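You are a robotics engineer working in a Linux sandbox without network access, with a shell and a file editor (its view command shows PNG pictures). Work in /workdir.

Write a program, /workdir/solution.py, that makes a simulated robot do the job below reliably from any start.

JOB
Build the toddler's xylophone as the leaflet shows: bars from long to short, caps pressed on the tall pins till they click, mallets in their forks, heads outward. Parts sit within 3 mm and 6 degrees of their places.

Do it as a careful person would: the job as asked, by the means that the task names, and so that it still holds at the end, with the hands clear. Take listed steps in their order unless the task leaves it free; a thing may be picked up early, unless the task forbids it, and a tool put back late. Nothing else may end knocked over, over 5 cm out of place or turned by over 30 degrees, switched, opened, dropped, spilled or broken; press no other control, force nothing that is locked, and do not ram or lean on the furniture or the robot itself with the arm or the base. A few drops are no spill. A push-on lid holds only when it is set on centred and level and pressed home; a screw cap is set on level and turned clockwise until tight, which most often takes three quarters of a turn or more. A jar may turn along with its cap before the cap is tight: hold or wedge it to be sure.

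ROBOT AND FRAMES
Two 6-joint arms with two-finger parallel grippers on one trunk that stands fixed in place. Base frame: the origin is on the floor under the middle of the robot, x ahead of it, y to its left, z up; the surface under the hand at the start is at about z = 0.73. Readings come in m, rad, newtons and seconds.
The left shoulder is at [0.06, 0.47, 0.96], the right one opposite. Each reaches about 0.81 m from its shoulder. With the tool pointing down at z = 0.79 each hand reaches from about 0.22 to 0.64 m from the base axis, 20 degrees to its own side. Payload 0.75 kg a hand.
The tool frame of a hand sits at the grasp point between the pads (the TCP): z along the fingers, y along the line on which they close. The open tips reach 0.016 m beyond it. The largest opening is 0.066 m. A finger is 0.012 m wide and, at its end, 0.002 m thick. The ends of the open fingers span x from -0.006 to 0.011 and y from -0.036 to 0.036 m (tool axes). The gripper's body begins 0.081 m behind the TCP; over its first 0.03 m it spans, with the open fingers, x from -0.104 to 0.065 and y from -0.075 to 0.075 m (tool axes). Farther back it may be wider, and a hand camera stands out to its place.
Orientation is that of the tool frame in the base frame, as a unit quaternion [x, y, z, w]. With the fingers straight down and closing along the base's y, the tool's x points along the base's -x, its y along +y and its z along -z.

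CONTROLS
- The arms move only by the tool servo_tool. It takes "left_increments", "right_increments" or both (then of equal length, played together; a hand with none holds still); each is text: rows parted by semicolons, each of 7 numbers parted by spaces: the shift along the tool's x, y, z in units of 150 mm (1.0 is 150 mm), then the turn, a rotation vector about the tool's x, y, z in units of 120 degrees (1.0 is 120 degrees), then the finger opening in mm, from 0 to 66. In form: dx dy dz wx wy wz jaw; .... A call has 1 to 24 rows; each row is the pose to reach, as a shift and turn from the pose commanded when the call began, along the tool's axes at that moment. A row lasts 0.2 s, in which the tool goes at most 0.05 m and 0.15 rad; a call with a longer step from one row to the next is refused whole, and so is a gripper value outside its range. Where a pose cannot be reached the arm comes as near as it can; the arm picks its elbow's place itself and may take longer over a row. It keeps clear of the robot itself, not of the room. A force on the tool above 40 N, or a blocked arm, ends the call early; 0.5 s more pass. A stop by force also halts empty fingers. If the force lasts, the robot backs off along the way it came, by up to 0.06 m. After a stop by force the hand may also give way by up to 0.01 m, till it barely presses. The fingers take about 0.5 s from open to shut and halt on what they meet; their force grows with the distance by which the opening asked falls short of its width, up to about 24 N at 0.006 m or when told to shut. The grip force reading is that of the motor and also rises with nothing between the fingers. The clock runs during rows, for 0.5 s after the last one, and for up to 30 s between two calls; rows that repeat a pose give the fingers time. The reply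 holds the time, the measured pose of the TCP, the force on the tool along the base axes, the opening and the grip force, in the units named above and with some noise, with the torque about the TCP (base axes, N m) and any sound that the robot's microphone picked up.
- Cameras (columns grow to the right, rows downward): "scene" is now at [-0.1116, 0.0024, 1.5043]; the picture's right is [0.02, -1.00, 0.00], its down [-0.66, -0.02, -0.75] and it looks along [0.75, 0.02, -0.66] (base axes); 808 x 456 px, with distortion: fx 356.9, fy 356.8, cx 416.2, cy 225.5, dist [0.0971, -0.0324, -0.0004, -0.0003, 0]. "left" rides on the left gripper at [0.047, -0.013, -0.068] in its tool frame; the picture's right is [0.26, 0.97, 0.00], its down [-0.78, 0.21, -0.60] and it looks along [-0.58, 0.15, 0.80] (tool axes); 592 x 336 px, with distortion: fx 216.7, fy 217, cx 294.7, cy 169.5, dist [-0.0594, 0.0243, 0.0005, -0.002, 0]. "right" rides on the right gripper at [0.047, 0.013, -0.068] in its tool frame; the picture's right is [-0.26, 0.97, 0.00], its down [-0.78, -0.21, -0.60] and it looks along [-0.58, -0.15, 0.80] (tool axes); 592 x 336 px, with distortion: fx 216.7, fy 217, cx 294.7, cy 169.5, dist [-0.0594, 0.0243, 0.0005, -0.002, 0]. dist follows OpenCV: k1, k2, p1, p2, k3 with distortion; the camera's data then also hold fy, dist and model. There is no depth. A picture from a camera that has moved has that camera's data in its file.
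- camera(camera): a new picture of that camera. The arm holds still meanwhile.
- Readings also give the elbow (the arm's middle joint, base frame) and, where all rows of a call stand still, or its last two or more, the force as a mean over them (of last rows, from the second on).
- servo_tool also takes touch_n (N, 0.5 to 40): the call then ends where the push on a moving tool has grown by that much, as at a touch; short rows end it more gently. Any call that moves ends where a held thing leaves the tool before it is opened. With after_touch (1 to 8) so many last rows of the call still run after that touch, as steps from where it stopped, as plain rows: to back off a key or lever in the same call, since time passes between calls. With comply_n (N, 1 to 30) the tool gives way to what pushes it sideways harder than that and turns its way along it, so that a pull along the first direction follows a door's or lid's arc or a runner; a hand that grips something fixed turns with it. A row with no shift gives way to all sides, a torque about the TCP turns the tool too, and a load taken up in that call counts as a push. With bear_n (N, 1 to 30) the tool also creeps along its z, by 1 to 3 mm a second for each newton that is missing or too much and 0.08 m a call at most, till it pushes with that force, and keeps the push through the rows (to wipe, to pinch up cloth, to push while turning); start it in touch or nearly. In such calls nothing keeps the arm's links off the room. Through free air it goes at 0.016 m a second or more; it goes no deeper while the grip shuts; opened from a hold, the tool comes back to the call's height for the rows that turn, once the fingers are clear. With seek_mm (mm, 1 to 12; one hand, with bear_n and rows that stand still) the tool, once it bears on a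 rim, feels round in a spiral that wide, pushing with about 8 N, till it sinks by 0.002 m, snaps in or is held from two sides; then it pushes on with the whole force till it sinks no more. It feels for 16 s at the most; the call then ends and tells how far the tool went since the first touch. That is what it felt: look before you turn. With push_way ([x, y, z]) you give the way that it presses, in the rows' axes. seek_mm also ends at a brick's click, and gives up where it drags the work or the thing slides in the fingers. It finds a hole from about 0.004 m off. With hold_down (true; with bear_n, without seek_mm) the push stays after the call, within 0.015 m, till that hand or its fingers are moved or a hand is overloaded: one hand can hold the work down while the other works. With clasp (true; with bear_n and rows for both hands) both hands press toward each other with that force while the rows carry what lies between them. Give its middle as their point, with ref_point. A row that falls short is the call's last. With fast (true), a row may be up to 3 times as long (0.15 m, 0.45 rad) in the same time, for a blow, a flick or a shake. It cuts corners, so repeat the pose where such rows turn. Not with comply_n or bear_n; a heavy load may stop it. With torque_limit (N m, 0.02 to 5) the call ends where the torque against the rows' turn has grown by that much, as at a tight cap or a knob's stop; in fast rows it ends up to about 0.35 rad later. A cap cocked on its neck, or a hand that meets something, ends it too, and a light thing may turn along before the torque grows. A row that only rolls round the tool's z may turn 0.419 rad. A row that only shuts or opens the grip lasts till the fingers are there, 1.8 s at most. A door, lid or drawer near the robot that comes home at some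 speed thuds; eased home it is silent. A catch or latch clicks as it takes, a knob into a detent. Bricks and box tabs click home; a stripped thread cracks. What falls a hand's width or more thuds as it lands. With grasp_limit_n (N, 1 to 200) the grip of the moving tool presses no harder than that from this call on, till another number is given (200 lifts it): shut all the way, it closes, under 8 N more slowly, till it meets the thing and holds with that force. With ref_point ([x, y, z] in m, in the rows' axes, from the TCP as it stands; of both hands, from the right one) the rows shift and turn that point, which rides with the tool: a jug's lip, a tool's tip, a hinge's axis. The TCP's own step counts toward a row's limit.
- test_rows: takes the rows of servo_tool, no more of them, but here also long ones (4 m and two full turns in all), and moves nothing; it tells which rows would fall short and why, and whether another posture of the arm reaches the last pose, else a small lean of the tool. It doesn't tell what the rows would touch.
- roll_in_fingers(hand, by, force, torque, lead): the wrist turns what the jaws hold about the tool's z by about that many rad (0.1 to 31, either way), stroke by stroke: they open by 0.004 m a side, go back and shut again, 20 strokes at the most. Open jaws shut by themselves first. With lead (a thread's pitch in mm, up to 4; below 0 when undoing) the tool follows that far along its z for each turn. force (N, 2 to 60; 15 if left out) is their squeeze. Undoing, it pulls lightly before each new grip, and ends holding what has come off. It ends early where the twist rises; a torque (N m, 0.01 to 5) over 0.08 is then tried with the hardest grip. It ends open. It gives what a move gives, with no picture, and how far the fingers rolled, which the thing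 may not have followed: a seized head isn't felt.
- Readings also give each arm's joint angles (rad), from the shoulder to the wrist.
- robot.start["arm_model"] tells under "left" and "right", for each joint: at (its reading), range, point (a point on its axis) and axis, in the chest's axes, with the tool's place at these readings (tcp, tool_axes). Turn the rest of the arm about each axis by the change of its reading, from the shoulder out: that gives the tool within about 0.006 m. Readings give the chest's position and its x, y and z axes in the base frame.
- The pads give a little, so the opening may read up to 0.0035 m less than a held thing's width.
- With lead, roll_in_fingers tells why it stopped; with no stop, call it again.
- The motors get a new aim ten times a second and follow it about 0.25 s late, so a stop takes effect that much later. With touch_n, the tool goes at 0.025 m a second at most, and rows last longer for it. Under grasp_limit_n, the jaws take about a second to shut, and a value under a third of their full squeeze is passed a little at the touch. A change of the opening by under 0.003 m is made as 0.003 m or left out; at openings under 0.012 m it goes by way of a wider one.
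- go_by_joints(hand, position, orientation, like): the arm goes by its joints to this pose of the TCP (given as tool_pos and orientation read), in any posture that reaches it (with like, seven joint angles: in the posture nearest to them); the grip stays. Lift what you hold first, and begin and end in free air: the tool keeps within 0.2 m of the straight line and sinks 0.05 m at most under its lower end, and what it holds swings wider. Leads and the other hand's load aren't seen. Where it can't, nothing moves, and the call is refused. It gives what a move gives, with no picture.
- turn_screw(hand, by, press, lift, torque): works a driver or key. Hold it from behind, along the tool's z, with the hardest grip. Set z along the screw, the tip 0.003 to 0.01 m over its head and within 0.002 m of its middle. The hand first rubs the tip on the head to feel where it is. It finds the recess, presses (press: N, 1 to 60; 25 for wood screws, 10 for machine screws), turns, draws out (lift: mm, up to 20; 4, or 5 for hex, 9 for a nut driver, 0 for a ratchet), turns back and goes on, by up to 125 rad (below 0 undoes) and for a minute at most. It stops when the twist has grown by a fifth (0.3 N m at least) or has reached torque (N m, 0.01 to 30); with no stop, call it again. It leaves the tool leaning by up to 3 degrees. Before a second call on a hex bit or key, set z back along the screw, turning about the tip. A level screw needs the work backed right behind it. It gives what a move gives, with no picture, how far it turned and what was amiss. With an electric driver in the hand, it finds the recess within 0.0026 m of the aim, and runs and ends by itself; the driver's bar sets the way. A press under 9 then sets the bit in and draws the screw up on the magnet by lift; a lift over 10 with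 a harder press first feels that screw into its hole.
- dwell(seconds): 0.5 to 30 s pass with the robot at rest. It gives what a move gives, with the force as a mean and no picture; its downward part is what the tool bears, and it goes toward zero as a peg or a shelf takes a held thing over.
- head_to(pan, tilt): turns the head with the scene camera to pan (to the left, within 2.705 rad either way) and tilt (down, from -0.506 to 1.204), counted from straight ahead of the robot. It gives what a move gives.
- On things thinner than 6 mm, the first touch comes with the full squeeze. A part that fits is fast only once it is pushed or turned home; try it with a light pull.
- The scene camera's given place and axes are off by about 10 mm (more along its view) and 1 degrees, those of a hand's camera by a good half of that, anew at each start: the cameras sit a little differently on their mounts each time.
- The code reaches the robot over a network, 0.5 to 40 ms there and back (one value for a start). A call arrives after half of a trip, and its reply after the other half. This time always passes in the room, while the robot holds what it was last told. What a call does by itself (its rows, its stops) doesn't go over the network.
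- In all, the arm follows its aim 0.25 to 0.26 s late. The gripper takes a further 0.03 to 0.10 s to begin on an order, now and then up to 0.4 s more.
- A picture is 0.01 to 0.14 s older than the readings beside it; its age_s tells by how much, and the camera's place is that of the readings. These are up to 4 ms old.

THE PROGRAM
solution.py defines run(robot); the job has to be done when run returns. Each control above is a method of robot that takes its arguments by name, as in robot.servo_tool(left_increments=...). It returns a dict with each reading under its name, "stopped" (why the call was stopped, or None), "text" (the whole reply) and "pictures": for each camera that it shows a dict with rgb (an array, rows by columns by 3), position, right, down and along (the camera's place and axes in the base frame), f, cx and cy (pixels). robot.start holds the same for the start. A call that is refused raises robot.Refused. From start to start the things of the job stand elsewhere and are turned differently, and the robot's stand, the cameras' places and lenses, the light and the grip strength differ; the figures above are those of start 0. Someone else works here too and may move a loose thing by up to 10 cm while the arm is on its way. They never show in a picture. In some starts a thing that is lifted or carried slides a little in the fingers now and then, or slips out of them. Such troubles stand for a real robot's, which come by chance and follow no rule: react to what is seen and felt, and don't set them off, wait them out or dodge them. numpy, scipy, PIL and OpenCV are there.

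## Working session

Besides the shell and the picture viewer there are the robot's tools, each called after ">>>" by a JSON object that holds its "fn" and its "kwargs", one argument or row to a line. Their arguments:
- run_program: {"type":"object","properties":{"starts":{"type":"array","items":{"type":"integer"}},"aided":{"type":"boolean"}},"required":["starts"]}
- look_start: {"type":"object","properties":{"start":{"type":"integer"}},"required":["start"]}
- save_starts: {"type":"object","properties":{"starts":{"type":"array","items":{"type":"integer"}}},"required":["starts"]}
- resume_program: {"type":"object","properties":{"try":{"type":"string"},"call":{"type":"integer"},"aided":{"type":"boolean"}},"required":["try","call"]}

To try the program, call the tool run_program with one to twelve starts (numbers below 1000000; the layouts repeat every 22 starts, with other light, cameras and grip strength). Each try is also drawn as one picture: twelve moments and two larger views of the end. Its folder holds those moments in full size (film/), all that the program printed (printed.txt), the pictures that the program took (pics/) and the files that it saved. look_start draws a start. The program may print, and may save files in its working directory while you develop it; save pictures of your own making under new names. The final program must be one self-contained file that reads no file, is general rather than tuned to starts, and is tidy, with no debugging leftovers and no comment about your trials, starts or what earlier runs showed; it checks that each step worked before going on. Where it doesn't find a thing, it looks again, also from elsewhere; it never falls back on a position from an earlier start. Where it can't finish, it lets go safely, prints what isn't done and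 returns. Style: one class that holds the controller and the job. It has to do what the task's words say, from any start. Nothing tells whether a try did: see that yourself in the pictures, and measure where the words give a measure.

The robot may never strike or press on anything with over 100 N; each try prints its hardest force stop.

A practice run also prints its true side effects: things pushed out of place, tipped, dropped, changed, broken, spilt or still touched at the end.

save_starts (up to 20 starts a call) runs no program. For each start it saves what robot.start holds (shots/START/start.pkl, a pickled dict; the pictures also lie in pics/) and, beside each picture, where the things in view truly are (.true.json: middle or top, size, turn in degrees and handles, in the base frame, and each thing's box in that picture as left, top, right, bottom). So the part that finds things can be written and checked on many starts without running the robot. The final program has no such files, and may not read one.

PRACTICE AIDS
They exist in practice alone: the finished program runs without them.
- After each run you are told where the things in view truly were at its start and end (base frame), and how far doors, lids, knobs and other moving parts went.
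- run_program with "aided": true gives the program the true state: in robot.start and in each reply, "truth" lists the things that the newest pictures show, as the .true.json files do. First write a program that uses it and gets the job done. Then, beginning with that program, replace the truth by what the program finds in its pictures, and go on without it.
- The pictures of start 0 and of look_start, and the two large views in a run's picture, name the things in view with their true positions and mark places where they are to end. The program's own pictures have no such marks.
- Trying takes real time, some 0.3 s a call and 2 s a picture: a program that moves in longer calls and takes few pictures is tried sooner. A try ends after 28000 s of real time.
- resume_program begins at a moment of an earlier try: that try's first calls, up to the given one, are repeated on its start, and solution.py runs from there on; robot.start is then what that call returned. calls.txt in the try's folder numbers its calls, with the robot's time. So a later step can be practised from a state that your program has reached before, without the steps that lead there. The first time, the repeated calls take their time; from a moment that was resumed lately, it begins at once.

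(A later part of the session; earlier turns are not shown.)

```bash
cd /workdir; cat src/d_control.py
```

```text
# ---------------------------------------------------------------- the controller and the job

# Where the left hand goes to look: azimuth and tilt in degrees, then x, y and z. The right one mirrors it.
FRAME_LOOKOUTS = ((0, 36, 0.50, 0.08, 0.20), (0, 36, 0.53, 0.07, 0.12), (-5, 50, 0.45, 0.10, 0.14), (-15, 15, 0.50, 0.14, 0.15))
PARKING = (5, 30, 0.36, 0.35, 0.26)
SIDE_LOOKOUTS = ((0, 36, 0.57, 0.30, 0.21), (-15, 45, 0.64, 0.38, 0.19), (30, 36, 0.52, 0.48, 0.22), PARKING)
PATIENCE = 3        # setbacks with a part in the hand before it is put down and taken anew
AWKWARD = 8         # the cost of a route above which a part is better pushed elsewhere first


class Setback(Exception):
    """A step didn't work out; the job looks at things afresh and goes on."""


class XylophoneBuilder:
    # What is estimated: for each arm its joint offsets, its base's place and its camera's mount,
    # and then the frame's x, y and heading.
    ARM_STATE = {"left": slice(0, 15), "right": slice(15, 30)}
    FRAME_STATE = slice(30, 33)
    ARM_DOUBT = np.r_[np.array([2, 2, 2, 3.5, 3.5, 3.5]) * DEG, np.array([2, 2, 6]) * MM, [0.5 * MM] * 3, [0.3 * DEG] * 3]
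    FRAME_DOUBT = np.array([0.03, 0.03, 5 * DEG])

    def __init__(self, robot):
        self.robot = robot
        self.reading = robot.start
        self.command = {hand: self.joints(hand) for hand in HANDS}
        self.jaw = {hand: 66 * MM for hand in HANDS}
        # How far each joint's command leads it when the joint has turned back and when it has turned forth.
        self.trails = {hand: np.array([[-6, -33, -22, -7, -5, -7], [6, -7, -4, 7, 4, 7]]) * 0.001 for hand in HANDS}
        self.correction = {hand: np.eye(4) for hand in HANDS}
        self.anchored = {hand: False for hand in HANDS}
        self.held = {hand: None for hand in HANDS}
        self.mount = dict(MOUNT)
        self.balance = {hand: np.ones(3) for hand in HANDS}
        self.state = np.r_[np.zeros(30), 0.5, 0, 0]
        self.doubt = np.diag(np.r_[self.ARM_DOUBT, self.ARM_DOUBT, self.FRAME_DOUBT] ** 2)
        self.mat = box(shift(0.55, 0, TABLE), [0.2, 0.5, -TABLE])
        self.furniture = [TRUNK_PLATE, leaflet_box(self.mat)]
        self.last_seen = None
        self.mishaps = []       # the tool's poses at the setbacks and pushes for the present place
        self.places = new_places()
        self.parts = [new_part(place.kind, place.index if place.kind == "bar" else None) for place in self.places]

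    # ------------------------------------------------------------ where things are

    def joints(self, hand):
        """The joint angles as the motors read them, made finer by the reading of the tool's pose."""
        q = np.delete(self.reading[hand + "_joint angles"], 2) * joint_signs(hand) + JOINT_ZERO
        read = pose(Rotation.from_quat(self.reading[hand + "_orientation"]).as_matrix(), self.reading[hand + "_tool_pos"])
        misses = to_twist(inv(read) @ forward(hand, q + 1e-6 * np.eye(7, 6, -1))) * np.repeat([12, 1], 3)
        slopes = (misses[1:] - misses[0]).T / 1e-6
        return q - np.linalg.solve(slopes.T @ slopes + np.eye(6), slopes.T @ misses[0])

    def tool_at(self, hand, q, state=None):
        """Where the tool truly is when the motors read q."""
        arm = (self.state if state is None else state)[self.ARM_STATE[hand]]
        return shift(*(arm[6:9] - MAT_HEIGHT * EZ)) @ forward(hand, q + arm[:6])

    def joints_for(self, hand, T, near=0.0):
        """What the motors read when the tool is at T, with the wrist rolled to within half a turn of `near`."""
        arm = self.state[self.ARM_STATE[hand]]
        q = inverse(hand, shift(*(MAT_HEIGHT * EZ - arm[6:9])) @ T)
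        out_of_reach = q[..., 2] <= 0
        q = q - arm[:6]
        q[..., 2] = np.where(out_of_reach, np.minimum(q[..., 2], 0), q[..., 2])
        q[..., 5] = near + (q[..., 5] - near + np.pi) % (2 * np.pi) - np.pi
        return q

    def tool(self, hand):
        return self.correction[hand] @ self.tool_at(hand, self.joints(hand))

    def camera_mount(self, hand, state=None):
        return from_twist((self.state if state is None else state)[self.ARM_STATE[hand]][9:]) @ self.mount[hand]

    def frame(self, state=None):
        x, y, yaw = (self.state if state is None else state)[self.FRAME_STATE]
        return flat(x, y, 0, yaw)

    def where(self, part):
        return part.T if part.seat is None else self.frame() @ part.seat

    def floor(self, spot):
        """The height of what a loose thing lies on there."""
        x, y, _ = apply(inv(self.frame()), np.r_[spot[:2], 0])
        if PLATE_NEAR < x < PLATE_FAR and abs(y) < PLATE_HALF_WIDTH:
            return PLATE_TOP
        return 0.0 if (abs(apply(inv(self.mat.T), np.r_[spot[:2], 0])) < self.mat.half)[:2].all() else TABLE

    def floor_boxes(self):
        return [box(shift(0.5, 0, TABLE - 0.05), [1, 1, 0.05]), self.mat]

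    def part_boxes(self, but=None):
        known = [part for part in self.parts if part is not but and self.where(part) is not None]
        return [b for part in known for b in moved(self.where(part), part.boxes)]

    def obstacles(self, but=None):
        return self.furniture + moved(self.frame(), frame_boxes()) + self.part_boxes(but)

    def surroundings(self, part, sunk=1.5 * MM):
        """What a hand that holds the part must keep clear of. The fingers may touch the table."""
        return self.obstacles(part) + moved(shift(z=-sunk), self.floor_boxes())

    # ------------------------------------------------------------ moving

    def call(self, control, **arguments):
        try:
            reply = getattr(self.robot, control)(**arguments)
        except self.robot.Refused as refusal:
            raise Setback(f"{control} was refused: {refusal}") from None
        if "left_tool_pos" in reply:
            self.reading = reply
        self.listen(str(reply.get("heard", "")))
        return reply

    def listen(self, sounds):
        """A cap snaps as it goes home, and pops if it comes off again. It is the one that a hand is at."""
        if "snap" in sounds or "pop" in sounds:
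            tips = apply(inv(self.frame()), [apply(self.tool(hand), PAD) for hand in HANDS])
            gaps = [length(tips - place.seat[:3, 3]).min() if place.kind == "cap" else np.inf for place in self.places]
            if min(gaps) < 0.05:
                self.places[np.argmin(gaps)].clicked = sounds.rfind("snap") > sounds.rfind("pop")

    def move(self, hand, rows):
        """Plays joint commands, one to a row."""
        rows = np.vstack([self.command[hand], np.clip(rows, JOINT_LOW - JOINT_SPARE, JOINT_HIGH + JOINT_SPARE)])
        rows = np.vstack([np.linspace(a, b, 2 + int(stride(forward(hand, np.array([a, b])))[0] / 2.4))[1:] for a, b in zip(rows, rows[1:])])
        for first in range(0, len(rows), 24):
            poses = forward(hand, np.vstack([self.command[hand], rows[first:first + 24]]))
            steps = to_twist(inv(poses[0]) @ poses[1:]) / np.repeat([0.15, 120 * DEG], 3)
            text = "; ".join(" ".join(f"{v:.6f}" for v in step) + f" {self.jaw[hand] / MM:.1f}" for step in steps)
            reply = self.call("servo_tool", **{hand + "_increments": text}, fast=bool(stride(poses).max() > 0.98))
            self.command[hand] = rows[first:first + 24][-1].copy()
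            if reply["stopped"] or "out of reach" in reply["text"]:
                self.command[hand], self.anchored[hand] = self.joints(hand), False
                raise Setback(f"a move was cut short: {reply['stopped'] or 'out of reach'}")

    def set_jaw(self, hand, opening):
        self.jaw[hand] = opening
        self.move(hand, [self.command[hand]])

    def anchor(self, hand):
        """Gives the arm an absolute command, so that the increments that follow count from a known pose."""
        q = self.command[hand]
        T = forward(hand, q)
        like = (q - JOINT_ZERO) * joint_signs(hand)
        with suppress(Setback):
            self.call("go_by_joints", hand=hand, position=T[:3, 3].tolist(),
                      orientation=Rotation.from_matrix(T[:3, :3]).as_quat().tolist(), like=np.insert(like, 2, 0).tolist())
            self.anchored[hand] = True

    def follow(self, hand, waypoints, pace):
        """Runs through joint readings, leading each joint by its trail. Pace 1 is 0.2 m a second."""
        corners = np.vstack([self.joints(hand), waypoints])
        at = np.linspace(0, len(corners) - 1, 40 * len(corners))
        path = np.stack([np.interp(at, np.arange(len(corners)), column) for column in corners.T], -1)
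        effort = np.maximum(stride(forward(hand, path)) / 0.85, abs(np.diff(path, axis=0)).max(1) / 0.2) / pace
        done = np.r_[0, np.cumsum(effort + 1e-9)]
        ramp = np.ones(1)
        while ramp.sum() < done[-1] or (pace > 1 and len(ramp) < 3):
            count = np.arange(len(ramp) + 1) + 1
            ramp = np.minimum(1, np.minimum(count, count[::-1]) / (1 + pace))
        marks = np.r_[0, np.cumsum(ramp)] / ramp.sum() * done[-1]
        path = np.stack([np.interp(marks, done, column) for column in path.T], -1)
        back, forth = self.trails[hand][:, None] * sagging(path)
        lead, rows = np.clip(self.command[hand] - path[0], back[0], forth[0]), []
        for k in range(1, len(path)):
            way = (path[k] - path[k - 1]) * len(path)
            lead = np.where(way > 0.0005, forth[k], np.where(way < -0.0005, back[k], lead))
            if k == 1 and abs(path[0] + lead - self.command[hand])[:3].max() > 0.004:
                rows.append(path[0] + lead)
            rows.append(path[k] + lead)
        self.move(hand, rows + rows[-1:])

    def travel(self, hand, goal):
        """Takes the hand through free air to a pose, by the lowest way that keeps clear of everything."""
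        if not self.anchored[hand]:
            self.anchor(hand)
        self.correction[hand] = np.eye(4)
        start, end = self.joints(hand), np.clip(self.joints_for(hand, goal), JOINT_LOW, JOINT_HIGH)
        part, boxes = self.held[hand], self.floor_boxes() + self.obstacles()
        pieces = np.concatenate([finger_pieces(max(self.jaw[hand], self.reading[hand + "_grip_width"])), body_pieces(hand)])
        if part:
            pieces = np.concatenate([pieces, corners_of(moved(part.in_hand, part.boxes))])
        ends = clearances(pieces, self.tool_at(hand, np.array([start, end])), boxes)
        ways = []
        for height in (0, 0.03, 0.06, 0.1, 0.15, 0.21):
            corners = np.array([start, raised(hand, start, height), raised(hand, end, height), end])
            path = np.vstack([np.linspace(a, b, n) for a, b, n in zip(corners, corners[1:], (4, 30, 4))])
            poses = self.tool_at(hand, path)
            wanted = np.minimum(0.025, np.min([gap - 2 * MM + 0.1 * length(poses[:, :3, 3] - T[:3, 3])
                                               for gap, T in zip(ends, poses[[0, -1]])], 0))
            ways.append(((clearances(pieces, poses, boxes) - wanted).min(), corners))
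            if ways[-1][0] >= 0:
                break
        self.follow(hand, max(ways, key=lambda way: way[0])[1][1:], 1.3 if part else 2.0)

    def park(self, hand):
        if length(self.tool(hand)[:3, 3] - lookout(hand, PARKING)[:3, 3]) > 0.05:
            self.travel(hand, lookout(hand, PARKING))

    def rise(self, hand, height):
        """Moves the tool straight up."""
        start = self.joints(hand)
        poses = pose(np.eye(3), np.outer([0.25, 0.5, 0.75, 1], height * EZ)) @ self.tool_at(hand, start)
        self.follow(hand, self.joints_for(hand, poses, start[5]), 0.3)

    def land(self, hand, goal, points=(PAD,), tolerance=np.inf):
        """Settles the tool at a pose nearby, till these points of it are sideways within the tolerance.

        The joints stick, so small corrections are lost. Each attempt therefore swings them all back
        and ends with the same move from above, which also leaves them ready to go on downward.
        """
        goal_read = inv(self.correction[hand]) @ goal
        wanted, above = self.joints_for(hand, np.array([goal_read, shift(z=0.04) @ goal_read]), self.joints(hand)[5])
        swing = np.copysign(np.maximum(abs(above - wanted), [0.022, 0.055, 0.035, 0.028, 0.028, 0.028]), above - wanted)
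        way, scale = (np.int8(swing < 0), np.arange(6)), sagging(wanted)
        for attempt in range(6):
            aim = wanted + self.trails[hand][way] * scale
            self.move(hand, aim + np.outer([0.7, 1, 1, 0.7, 0.45, 0.25, 0.1, 0, 0], swing))
            lead = np.clip((self.command[hand] - self.joints(hand)) / scale, -0.06, 0.03)
            self.trails[hand][way] += (0.4 if attempt else 0.7) * (lead - self.trails[hand][way])
            miss = apply(self.tool(hand), points) - apply(goal, points)
            if length(miss[:, :2]).max() < tolerance * (1 + 0.15 * attempt) and abs(miss[:, 2]).max() < 3 * MM + tolerance:
                break

    def slide(self, hand, way, step=1.5 * MM):
        """Moves the command along a straight way."""
        start = self.joints(hand)
        spots = np.linspace(np.zeros(3), way, 2 + int(length(way) / step))
        path = self.joints_for(hand, pose(np.eye(3), spots) @ self.tool_at(hand, start), start[5])
        self.move(hand, self.command[hand] + path[1:] - path[0])

    def lower_to(self, hand, height, point=PAD, step=1.5 * MM):
        """Lowers a point of the tool to a height, or a little way against what stops it. Returns how far it is short."""
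        short = apply(self.tool(hand), point)[2] - height
        for attempt in range(3):
            if short < 0.8 * MM or (attempt and self.reading[hand + "_contact_force"][2] > 12):
                break
            self.slide(hand, -EZ * (min(short, 3 * MM) if attempt else short), step)
            short = apply(self.tool(hand), point)[2] - height
        return short

    def press(self, hand, place, forces):
        """Presses straight down with these forces in turn, till the cap of the place clicks.

        The joints are soft, so each is commanded ahead by as much as its share of the force bends it.
        """
        heights = apply(forward(hand, self.joints(hand) + 1e-6 * np.eye(7, 6, -1)), [PAD])[:, 0, 2]
        give = (heights[0] - heights[1:]) / 1e-6 / JOINT_STIFFNESS
        lead, height = self.command[hand] - self.joints(hand), apply(self.tool(hand), PAD)[2]

        def bear(force):
            self.move(hand, np.linspace(self.command[hand], self.joints(hand) + lead + force * give, 4)[[1, 2, 3, 3]])

        self.doubt[self.FRAME_STATE, self.FRAME_STATE] += np.diag([1.5 * MM, 1.5 * MM, 0.3 * DEG]) ** 2
        for force in forces:
            bear(force)
            felt, sunk = self.reading[hand + "_contact_force"][2], height - apply(self.tool(hand), PAD)[2]
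            self.note("press", force, self.reading[hand + "_contact_force"], sunk * 1000)
            if place.clicked or felt > 33 or sunk > 9 * MM:
                break
        bear(0)

    # ------------------------------------------------------------ looking

    def look(self, hand):
        picture = self.call("camera", camera=hand)["pictures"][hand]
        view = make_view(picture, self.tool(hand) @ self.camera_mount(hand), self.balance[hand])
        view.hand, view.q, view.jaw = hand, self.joints(hand), self.reading[hand + "_grip_width"]
        self.cover_fingers(view)
        return view

    def look_from(self, hand, T):
        self.travel(hand, T)
        return self.look(hand)

    def cover_fingers(self, view):
        view.free[:] = 1
        for piece in finger_pieces(view.jaw):
            hide(view, apply(inv(self.camera_mount(view.hand)), piece))

    def find_mount(self, views):
        """Measures where a camera sits on its hand from the outline of the open fingers."""
        hand = views[0].hand
        views = [SimpleNamespace(**{**vars(view), "T": MOUNT[hand], "free": np.ones_like(view.free)}) for view in views]
        steps = np.arange(-16.5, 17, 1.5) * MM
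        outline = partial(finger_outline, views[0].jaw)
        start = best_placements(views, outline, pose(np.eye(3), grid(steps, steps, steps)), blur=2)[0]
        fit = fit_outline(views, outline, np.eye(4), spread(5, 0.35), (5, 4, 3, 2, 1.5, 1.5), start)
        self.mount[hand] = inv(fit.T) @ MOUNT[hand]

    def sight_frame(self, view, search=False, least=0.5):
        """Fits the frame in a view and refines the estimates by it. Tells whether the frame was found."""
        hand, arm, held = view.hand, self.ARM_STATE[view.hand], self.held[view.hand]
        for corners in corners_of(moved(inv(self.camera_mount(hand)) @ held.in_hand, held.boxes)) if held else ():
            hide(view, corners)

        def camera(state):
            return self.tool_at(hand, view.q, state) @ self.camera_mount(hand, state)

        view.T, frame = camera(self.state), self.frame()
        slopes = np.array([to_twist(inv(frame) @ view.T @ inv(camera(state)) @ self.frame(state))
                           for state in self.state + 1e-6 * np.eye(33)]).T / 1e-6
        play = slopes[:, arm][:, 9:] @ spread(0.6, 0.2) @ slopes[:, arm][:, 9:].T
        loosened = self.doubt + np.diag(np.r_[np.zeros(30), self.FRAME_DOUBT * (1 if search else 0.1)] ** 2)
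        seated = [part for part in self.parts if part.seat is not None]
        outline = partial(frame_outline, [place.part for place in self.places if place.done])
        riding = frame_boxes()[1:] + [b for part in seated for b in moved(part.seat, part.boxes)]
        lying = [b for part in self.parts if part.T is not None for b in moved(part.T, part.boxes)]

        def fitted(start, doubt, reaches):
            return fit_outline([view], outline, frame, slopes @ doubt @ slopes.T + play, reaches, start,
                               lying + moved(start, riding))

        fits = [fitted(frame, loosened, (4, 3, 2, 1.5))]
        if fits[0].share < 0.85:
            fits.append(fitted(fitted(frame, loosened, (10, 8, 6)).T, loosened, (4, 3, 2, 1.5)))
        if search and max(fit.share for fit in fits) < 0.8:
            steps = np.arange(-0.14, 0.141, 0.004)
            moves = grid(steps, steps, np.arange(-15, 16, 3) * DEG)
            for start in best_placements([view], outline, frame @ pose(about(EZ, moves[:, 2]), moves * [1, 1, 0]), 6):
                fits.append(fitted(fitted(start, loosened, (8, 6, 5)).T, loosened, (4, 3, 2, 1.5)))
        fit = max(fits, key=lambda fit: fit.count * fit.share ** 2)
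        change = to_twist(inv(frame) @ fit.T)
        surprised = change @ np.linalg.solve(slopes @ self.doubt @ slopes.T + play + fit.covariance, change) > 40
        if fit.share < max(least, 0.65 * surprised) or fit.count < (100 if search else 50 if surprised else 15):
            return False
        if surprised:
            self.doubt = loosened
        fit, covariance = fitted(fit.T, self.doubt, (1.5,)), slopes @ self.doubt @ slopes.T + play
        gain = self.doubt @ slopes.T @ inv(covariance)
        self.state = self.state + gain @ to_twist(inv(frame) @ fit.T)
        self.doubt = self.doubt - gain @ (covariance - fit.covariance) @ gain.T
        view.T = self.frame() @ inv(fit.T) @ view.T
        self.correction[hand] = view.T @ inv(camera(self.state))
        self.note("frame", view, fit)
        return True

    def note(self, *what):
        pass
```

```bash
cd /workdir; cat src/e_survey.py src/f_plan.py
```

```text
    # ------------------------------------------------------------ surveying

    def calibrate(self):
        """Measures the cameras' mounts and colours, the arms' offsets and the frame. Returns the views taken."""
        views = []
        self.park("right")
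        for hand in HANDS:
            own = [self.look_from(hand, lookout(hand, spot)) for spot in FRAME_LOOKOUTS + SIDE_LOOKOUTS]
            self.find_mount(own[:3])
            views += own
        first_doubt = self.doubt.copy()
        for hand in HANDS:
            own, sighted = [view for view in views if view.hand == hand], []
            for view in own:
                self.cover_fingers(view)
                if self.sight_frame(view, search=not sighted, least=0.75):
                    sighted.append(view)
            if not sighted:
                raise Setback(f"the {hand} camera doesn't find the frame")
            plate = apply(self.frame(), grid(np.arange(-50, -25, 5) * MM, np.arange(-170, 171, 10) * MM, [PLATE_TOP]))
            colours = [colour_at(view, plate) for view in sighted]
            gain = np.float32(WOOD / np.median([colour for colour in colours if colour is not None], 0))
            self.balance[hand] = self.balance[hand] * gain
            for view in own:
                view.image *= gain
        self.doubt = first_doubt
        for view in views + views[:2]:
            self.sight_frame(view, least=0.7)
        return views

    def find_frame(self, hand):
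        """Looks for the frame from above, and from elsewhere if need be. Returns the view that shows it."""
        self.make_room(hand)
        for spot in FRAME_LOOKOUTS[:1] + ((0, 20, 0.42, 0.05, 0.22), (-20, 40, 0.55, 0.2, 0.22)):
            view = self.look_from(hand, lookout(hand, spot))
            if self.sight_frame(view, search=True, least=0.65):
                return view
        raise Setback("the frame can't be found")

    def map_mat(self, spots, colours):
        dark = colours.any(-1) & (colours[..., 2] > 0.75 * colours[..., 0]) & (colours[..., 0] < 0.6 * WOOD[0])
        labels, _ = ndimage.label(ndimage.binary_closing(dark, iterations=8))
        largest = labels == np.argmax(np.bincount(labels.ravel())[1:]) + 1
        self.mat = box_round(spots[ndimage.binary_opening(dark & largest, np.ones((8, 8)))], TABLE, 0)
        self.mat.half[:2] += MAT_BORDER
        self.furniture = [TRUNK_PLATE, leaflet_box(self.mat)]

    def map_clutter(self, spots, colours):
        """Puts boxes round what else lies on the table beside the mat and before it."""
        on_mat, saturation = apply(inv(self.mat.T), spots), colouring(colours)[2]
        bare = colours.any(-1) & ((abs(on_mat[..., 1]) > self.mat.half[1]) | (on_mat[..., 0] < -self.mat.half[0]))
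        for b in self.part_boxes():
            bare &= (abs(apply(inv(b.T), spots)) > b.half + 0.012)[..., :2].any(-1)
        odd = bare & (abs(saturation - np.median(saturation[bare])) > 0.17)
        labels, count = ndimage.label(ndimage.binary_opening(ndimage.binary_closing(odd, iterations=2), np.ones((10, 10))))
        for label in range(1, count + 1):
            low = box_round(spots[labels == label], TABLE, 0.03)
            self.furniture += [low, box(low.T, np.maximum(low.half + [-0.02, -0.02, 0.04], 0.01))]

    def missing(self):
        return [part for part in self.parts if self.where(part) is None and part.in_hand is None]

    def blockers(self, but=None):
        return moved(self.frame(), frame_boxes()[1:]) + self.part_boxes(but) + moved(shift(z=-2 * MM), [self.mat])

    def taken(self, part, T, eye):
        """Tells whether what is seen at T from the eye is another part, which is known."""
        spots = np.array([self.where(other)[:3, 3] for other in self.parts
                          if other is not part and other.name == part.name and self.where(other) is not None]).reshape(-1, 3)
        return bool((length(np.cross(spots - eye, unit(T[:3, 3] - eye))) < 11 * MM).any())

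    def ways_to_lie(self, part, T, eye):
        """The poses in which a loose part may rest that is seen about at T from the eye."""
        spot = T[:3, 3]
        inside = self.mat.half[:2] - abs(apply(inv(self.mat.T), spot)[:2])
        side = inside.argmin()
        outward = self.mat.T[:3, side] * np.sign(apply(inv(self.mat.T), spot)[side])
        level = flat(0, 0, 0, heading(T)) @ part.rests[0]
        lying = list(part.rests[[0, *range(1, 25, 2)]]) if part.kind == "cap" else [level]
        if part.kind == "mallet":
            lying.append(flat(0, 0, FORK_SEAT, heading(T)))
        ways = [shift(z=floor) @ way for way in lying for floor in {self.floor(spot + k * 12 * MM * outward) for k in (-1, 1)}]
        extent = abs(outward @ level[:3, :3]) @ part.boxes[0].half
        if part.kind == "bar" and -extent < inside[side] < 8 * MM:
            over = max(-inside[side], 0)
            tipping = about(np.cross(EZ, outward), np.arcsin(-TABLE / (over + extent)))
            ways.append(pose(tipping, np.zeros(3)) @ shift(*over * outward) @ level)

        def sighted(way):
            return pose(way[:3, :3], eye + (spot - eye) * (way[2, 3] - eye[2]) / (spot[2] - eye[2]))

        ways = [sighted(way) for way in ways]
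        for bar in self.parts if part.kind == "cap" else ():
            if bar.kind == "bar" and self.where(bar) is not None:
                on_top = [sighted(shift(z=self.where(bar)[2, 3] + BAR_THICKNESS / 2) @ way) for way in lying]
                ways += [way for way in on_top if (abs((inv(self.where(bar)) @ way)[:3, 3]) < bar.boxes[0].half + 3 * MM)[:2].all()]
        return ways

    def tumbled(self, view, part, T):
        """Poses for a part that is seen about at T, and may have fallen any way and onto anything."""
        eye, level = view.T[:3, 3], about(EZ, heading(T))
        along = 12 * MM if part.kind == "bar" else 3 * MM
        height, pitch, yaw, x, y = grid(np.arange(0, 66, 7) * MM, np.arange(-27, 28, 9) * DEG, (-4 * DEG, 0, 4 * DEG),
                                        np.linspace(-along, along, 7), np.arange(-4, 5, 2) * MM).T
        spots = eye + np.outer((height - eye[2]) / (T[2, 3] - eye[2]), T[:3, 3] - eye) + np.c_[x, y, 0 * x] @ level.T
        for way in part.tumbles:
            yield best_placements([view], part.outline, pose(level @ about(EZ, yaw) @ about(EY, pitch) @ way, spots), blur=1.3)[0]

    def measure(self, view, part, guess, boxes, reaches=(3, 2, 1.5, 1.5), fallen=False):
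        """Fits a loose part that is seen about at the guess. Returns None unless its shape and colour agree."""
        eye = view.T[:3, 3]

        def fitted(T, tilt=None):
            rise = 1.2 if part.kind == "cap" and not tilt else 2.5
            tilt = tilt or (0.3 if part.kind == "cap" or abs(T[2, 2]) > 0.9998 else 2.5)
            fit = fit_outline([view], part.outline, T, spread_in(T, (8, 8, rise), (tilt, tilt, 10)), reaches, boxes=boxes)
            fit.merit, fit.eye = fit.share * min(1, fit.count / 40) ** 0.5 - 0.008 * fit.strain, eye
            return fit

        if self.taken(part, guess, eye):
            return None
        fit = first = fitted(guess)
        if fallen or (first.share > 0.35 and (first.merit < 0.96 or part.kind == "bar")):
            fit = max([first] + [fitted(T) for T in self.ways_to_lie(part, first.T, eye)],
                      key=lambda fit: fit.merit + 0.02 * (fit is first))
        if fallen and fit.merit < 0.85:
            others = [fitted(T, 6) for T in self.tumbled(view, part, guess)]
            gaps = clearances(corners_of(part.boxes), np.array([other.T for other in others]), self.floor_boxes() + self.obstacles(part))
            others = [other for other, gap in zip(others, gaps) if abs(gap) < 5 * MM and other.merit > max(0.72, fit.merit + 0.1)]
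            fit = max(others, key=lambda fit: fit.merit * fit.count, default=fit)
        if fit.merit < 0.55 or fit.count < (18 if part.kind == "cap" else 30):
            return None
        if self.taken(part, fit.T, eye) or not looks_like(view, part, fit.T):
            return None
        if part.kind == "cap":
            other = fitted(fit.T @ UPSIDE_DOWN)
            if cap_upset(view, fit.T) or (hole_shown(view, fit.T) is None and other.merit > fit.merit + 0.02):
                fit = other
            nearest = min(self.ways_to_lie(part, fit.T, eye), key=lambda T: length((abs(T[2, 2]) - abs(fit.T[2, 2]), T[2, 3] - fit.T[2, 3])))
            if abs(nearest[2, 3] - fit.T[2, 3]) < 3.5 * MM:
                fit.T[:3, 3] = nearest[:3, 3]
        fit.quality = fit.merit ** 3 * fit.count / (0.3 + length(fit.T[:3, 3] - eye))
        return fit

    def find_parts(self, views, fallen=False):
        """Looks in the views for the parts that are missing."""
        leaflet = leaflet_box(self.mat)

        def vacant(part, T):
            x, y = T[:2, 3]
            in_bounds = 0.1 < x < 0.85 and abs(y) < 0.66 and (abs(apply(inv(leaflet.T), T[:3, 3])) > leaflet.half + [0, 0, 1]).any()
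            others = [other for other in self.parts if self.where(other) is not None and (part.kind, other.kind) != ("cap", "bar")]
            return in_bounds and all(length(self.where(other)[:2, 3] - T[:2, 3]) > 0.014 for other in others)

        for name in dict.fromkeys(part.name for part in self.missing()):
            wanted = [part for part in self.missing() if part.name == name]
            boxes = self.blockers()
            fits = [self.measure(view, wanted[0], T, boxes, fallen=fallen)
                    for view in views for T in guesses_for(view, wanted[0], self.floor) if vacant(wanted[0], T)]
            for fit in sorted(filter(None, fits), key=lambda fit: -fit.quality):
                plain = fit.share > 0.72 or self.floor(fit.T[:3, 3]) < PLATE_TOP
                if wanted and plain and vacant(wanted[-1], fit.T) and not self.taken(wanted[-1], fit.T, fit.eye):
                    self.note("found", wanted[-1], fit)
                    wanted.pop().T = fit.T

    def overlook(self, spot, shifted, height=0.17):
        """A hand and a pose from which its camera sees a spot from above."""
        hand = "left" if spot[1] > 0 else "right"
        azimuth, tilt, back = grid(np.arange(-90, 91, 15) * DEG, np.arange(25, 56, 5) * DEG, (0.03, 0.07, 0.11)).T
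        ways = leaning(azimuth, tilt)
        poses = pose(ways, np.r_[spot[:2], height] - back[:, None] * unit(ways[:, :, 2] * [1, 1, 0]))
        room = np.minimum(leeway(self.joints_for(hand, poses)), 0.1)
        room -= clearances(body_pieces(hand), poses, self.furniture) < 0.02
        return hand, poses[np.argmax(room - 0.02 * abs(azimuth - shifted) - 0.05 * abs(tilt - 35 * DEG) - 0.2 * back)]

    def search(self, found, near=None, all_over=True):
        """Looks for missing parts, round a spot and then all over, till `found` says that it will do."""
        spots = [] if near is None else [near[:2] + step for step in ((0, 0), (-0.07, 0.06), (0.03, -0.08), (-0.09, -0.06), (0.04, 0.09))]
        for side in (1, -1) if all_over else ():
            spots += list(grid((0.38, 0.62), side * np.array([0.08, 0.27, 0.46])) + np.random.uniform(-0.04, 0.04, 2))
        if spots and not found():
            self.find_parts([self.find_frame("left" if spots[0][1] > 0 else "right")], fallen=True)
        for spot in spots:
            if found():
                break
            hand, T = self.overlook(spot, np.random.uniform(-0.8, 0.8))
            self.make_room(hand)
            self.jaw[hand] = 66 * MM
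            view = self.look_from(hand, T)
            self.sight_frame(view, least=0.7)
            self.find_parts([view], fallen=True)

    def survey(self):
        views = self.calibrate()
        xs, ys = np.arange(0.26, 0.86, 4 * MM), np.arange(-0.76, 0.76, 4 * MM)
        spots = grid(xs, ys, [0]).reshape(len(xs), len(ys), 3)
        colours = top_view(views, spots)
        self.map_mat(spots, colours)
        self.find_parts(views)
        self.map_clutter(spots, colours)
        self.search(lambda: not self.missing())
        for part in self.parts:
            if part.kind == "mallet" and part.T is not None and part.T[2, 3] > FORK_SEAT - 4 * MM:
                for y in FORK_Y:
                    self.furniture += moved(flat(*part.T[:2, 3], 0, heading(part.T) + np.pi / 2), fork_boxes(0, HEAD_Y - y, 0))

    # ------------------------------------------------------------ planning

    def pose_costs(self, hand, tools):
        """What these poses of the tool cost: more as joints come near their ends, and where things went wrong before."""
        tilt = np.arcsin(np.minimum(length(tools[:, :2, 2]), 1))
        costs = 2 * lack(leeway(self.joints_for(hand, tools)), 0.25) + 0.5 * (tools[:, 2, 0] < 0) + (tilt / DEG - 30) ** 2 / 2000
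        for T in self.mishaps:
            apart = (length((tools - T)[:, :2, 3]) / 0.04) ** 2 + ((tools - T)[:, :3, :3] ** 2).sum((1, 2)) / 0.2
            costs += np.exp(-apart)
        return costs

    def hold_costs(self, hand, part, T, tools, boxes):
        """What these poses of the tool cost for holding the part at T: more as the hand comes near the boxes, if any."""
        costs = self.pose_costs(hand, tools)
        if boxes:
            widths = width_in(part, inv(T) @ tools)
            for width in np.unique(widths):
                chosen = np.isfinite(costs) & (widths == width)
                costs[chosen] += 2 * lack(clearances(finger_pieces(width + JAW_SPARE), tools[chosen], boxes, 4 * MM) - MM, 3 * MM)
            chosen = np.isfinite(costs)
            costs[chosen] += 2 * lack(clearances(body_pieces(hand), tools[chosen], boxes, 15 * MM), 15 * MM)
        return costs

    def holds(self, hand, part, T, grips, final=False, boxes=None):
        """For each grip, the least cost of holding the part at T, and the tool's pose for it."""
        tools = (T[..., None, :, :] @ part.symmetries)[..., None, :, :] @ grips
        usable = (tools[..., 2, 2] < -0.5) & (abs(tools[..., 2, 1]) < {"bar": 0.45, "cap": 0.15, "mallet": 1}[part.kind])
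        if final and part.kind != "mallet":
            usable &= tools[..., 2, 0] > 0.25
        costs = np.full(usable.shape, np.inf)
        if usable.any():
            costs[usable] = self.hold_costs(hand, part, T, tools[usable], boxes)
        best = costs.argmin(-2)[..., None, :]
        return np.take_along_axis(costs, best, -2)[..., 0, :], np.take_along_axis(tools, best[..., None, None], -4)[..., 0, :, :, :]

    def takes(self, hand, part, T):
        """For each grip, the least cost of taking the part that lies at T, and the tool's pose for it.

        A bar that lies across at the end of the arm's reach is taken askew: the closing fingers turn it.
        """
        boxes = self.surroundings(part)
        costs, tools = self.holds(hand, part, T, part.grips, boxes=boxes)
        if part.kind == "bar" and T[2, 2] > 0.9 and (costs + part.costs).min() > 2:
            for symmetry, skew in product(part.symmetries, np.arange(-42, 43, 6) * DEG):
                turned = askew(T @ symmetry @ part.grips, skew)
                more = self.hold_costs(hand, part, T, turned, boxes) + 1.5 + (skew / (15 * DEG)) ** 2
                chosen = np.isfinite(more)
                ends = shift(z=3 * MM) @ turned[chosen] @ inv(part.grips[chosen])
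                more[chosen] += 3 * (clearances(corners_of(part.boxes), ends, boxes + [self.mat], MM) < 0)
                tools, costs = np.where((more < costs)[:, None, None], turned, tools), np.minimum(more, costs)
        return costs + part.costs, tools

    def resting_poses(self, part):
        """Where and how the part can be put down for a while: level, and well clear of other things."""
        spots = grid((0.28, 0.31, 0.34, 0.42, 0.5), (0, 0.06, -0.06, 0.12, -0.12, 0.26, -0.26, 0.34, -0.34))
        poses = np.concatenate([shift(*spot, self.floor(spot)) @ part.rests for spot in spots])
        pieces = corners_of(part.boxes)
        poses = poses[clearances(pieces, poses, self.obstacles(part), 0.03) > 0.025]
        on_mat = abs(apply(inv(self.mat.T) @ poses, pieces.reshape(-1, 3))[..., :2]) - self.mat.half[:2]
        return poses[(on_mat < -0.012).all((1, 2)) | (on_mat > 0.015).all(1).any(1)]

    def route(self, part, place, starts, reluctance=0):
        """The cheapest way to the place from these holds, straight or by a rest on the table.

        The starts give grips and their costs for each hand; the reluctance adds to the cost of going straight.
        The result has the hand, the grip's number, the part's pose at the end of this leg, and whether
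        that is its place. It is None if there is no way.
        """
        boxes, goal = self.surroundings(part), self.frame() @ place.seat
        at_first = boxes if part.in_hand is None else self.surroundings(part, 8 * MM)

        def leg(T, final, boxes):
            for hand, (grips, costs) in starts.items():
                which = np.flatnonzero(np.isfinite(costs))
                if len(which):
                    more, tools = self.holds(hand, part, T, grips[which], final, boxes)
                    yield hand, which, costs[which] + more, tools @ inv(grips[which])

        def cheapest(T, final, extra):
            for hand, which, costs, poses in leg(T, final, at_first):
                best = costs.argmin()
                yield SimpleNamespace(cost=costs[best] + extra, hand=hand, grip=which[best], T=poses[best], final=final)

        def onward(T, boxes):
            options = [(self.holds(hand, part, T, part.grips[np.isfinite(costs)], boxes=boxes)[0] + costs[np.isfinite(costs)]).min(-1)
                       for hand, costs in ends.items() if np.isfinite(costs).any()]
            return 1 + np.min(options + [np.full(T.shape[:-2], 20)], 0)

        least = min(costs.min() for _, costs in starts.values())
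        routes = list(cheapest(goal, True, reluctance))
        if routes and min(route.cost for route in routes) > least + 2:
            ends = {hand: self.holds(hand, part, goal, part.grips, True, boxes)[0] + part.costs for hand in HANDS}
            rests = self.resting_poses(part)
            rough = np.min([costs.min(-1) for _, _, costs, _ in leg(rests, False, None)], 0) + onward(rests, None)
            for k in np.argsort(rough)[:40]:
                if rough[k] > min(route.cost for route in routes) - 0.7:
                    break
                routes += cheapest(rests[k], False, onward(rests[k], boxes))
        return min((route for route in routes if np.isfinite(route.cost)), key=lambda route: route.cost, default=None)

    def any_rest(self, hand):
        """A pose in which the held part meets a free spot of the table, however it sits in the fingers."""
        part, boxes = self.held[hand], self.obstacles()
        spots = np.unique(self.resting_poses(part)[:, :2, 3].round(2), axis=0)
        ways = pose(leaning(*grid(np.arange(-90, 91, 30) * DEG, np.arange(0, 51, 10) * DEG).T), np.zeros(3))
        own = corners_of(moved(part.in_hand, part.boxes))
        pieces = np.concatenate([own, finger_pieces(part.width)])
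        ways[:, :3, 3] = -np.c_[(ways @ part.in_hand)[:, :2, 3], apply(ways, pieces.reshape(-1, 3))[..., 2].min(1)]
        tools = np.array([shift(*spot, self.floor(spot)) @ way for spot in spots for way in ways]).reshape(-1, 4, 4)
        costs = (self.pose_costs(hand, tools) + 100 * apply(tools, own.reshape(-1, 3))[..., 2].max(1)
                 + 2 * lack(clearances(np.concatenate([pieces, body_pieces(hand)]), tools, boxes), 0.04))
        if not np.isfinite(costs).any():
            raise Setback("there is no free spot on the table")
        return tools[costs.argmin()] @ part.in_hand

    def pushes(self, part):
        """The ways to move a loose part with the shut fingertips: the spot that they touch, their way, and their run-ups.

        They can push at its sides or, without a run-up, drag a bar by one of its holes, which doesn't turn it.
        """
        corners = corners_of(moved(part.T, part.boxes))[-1]
        body = box_round(corners, 0, 2 * corners[:, 2].max() - 16 * MM)
        for axis, side, far in product((0, 1), (1, -1), (0.02, 0.035, 0.05)):
            inward, across = -side * body.T[:3, axis], body.half[1 - axis] * body.T[:3, 1 - axis]
            for share in (0, 0.45, -0.45, 0.85, -0.85) if length(across) > 0.02 else (0,):
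                yield body.T[:3, 3] - body.half[axis] * inward + share * across, far * inward, (0.01, 0.016, 0.026)
        if part.kind == "bar" and part.T[2, 2] > 0.98:
            for hole, azimuth, far in product(apply(part.T, -part.marks), np.arange(0, 360, 30) * DEG, (0.03, 0.06, 0.11, 0.2)):
                yield hole, far * about(EZ, heading(self.mat.T) + azimuth)[:, 0], (0,)

    def push_costs(self, hand, tools, way, boxes):
        """What these first poses of the tool cost for a push along the way."""
        fingers, costs = finger_pieces(0), np.zeros(len(tools))
        for share in (0, 1, 0.5):
            chosen = np.isfinite(costs)
            if chosen.any():
                there = shift(*share * way) @ tools[chosen]
                costs[chosen] += (self.pose_costs(hand, there) / 2 + lack(clearances(fingers, there, boxes, 4 * MM), 3 * MM)
                                  + lack(clearances(body_pieces(hand), there, boxes, 15 * MM), 15 * MM))
        return costs

    def prospect(self, part, T):
        """The cost of taking a part if it lay at T. Where that is high, what counts is how much nearer it has come."""
        now, then = (min(length((there[:3, 3] - shoulder)[:2]) for shoulder in SHOULDER.values()) for there in (part.T, T))
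        return min([self.takes(hand, part, T)[0].min() for hand in HANDS] + [max(4, AWKWARD + 100 * (then - now))])

    def best_push(self, part):
        """The push after which a part is best taken: cost, hand, the tool's first pose, its way and the part's last pose."""
        boxes, own, options = self.surroundings(part, 3 * MM), moved(part.T, part.boxes), []
        ways = leaning(*grid(np.arange(-90, 91, 15) * DEG, np.arange(5, 56, 10) * DEG).T)
        bottom = np.sort(corners_of(own)[0, :, 2])[3]
        for spot, way, run_ups in self.pushes(part):
            path = pushed(part.T, spot, way, 0.8 * part.boxes[-1].half[0] if any(run_ups) else np.inf)
            levels = [bottom] * (len(path) - 1) + [min(self.floor(path[-1][:3, 3]), bottom)]
            path = np.array([flat(*T[:2, 3], level, heading(T)) for T, level in zip(path, levels)]) @ part.rests[0]
            end = path[-1]
            on_table = 0.22 < end[0, 3] < 0.8 and abs(end[1, 3]) < 0.62
            if not on_table or clearances(corners_of(part.boxes), path[3:], boxes).min() < -3 * MM:
                continue
            found = []
            for hand, run_up in product(HANDS, run_ups):
                start, whole = spot - run_up * unit(way), way + run_up * unit(way)
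                tools = pose(ways, np.r_[start[:2], max(self.floor(start), start[2])]) @ shift(*-TIP)
                costs = self.push_costs(hand, tools, whole, boxes) + 4 * length(whole)
                if run_up:
                    costs += 2 * lack(clearances(finger_pieces(0), tools, own) - 2 * MM, 3 * MM)
                found.append((costs.min(), hand, tools[costs.argmin()], whole, end))
            cost, *push = min(found, key=lambda option: option[0])
            if np.isfinite(cost):
                options.append((cost + self.prospect(part, end), *push))
        return min(options, key=lambda option: option[0], default=None)
```

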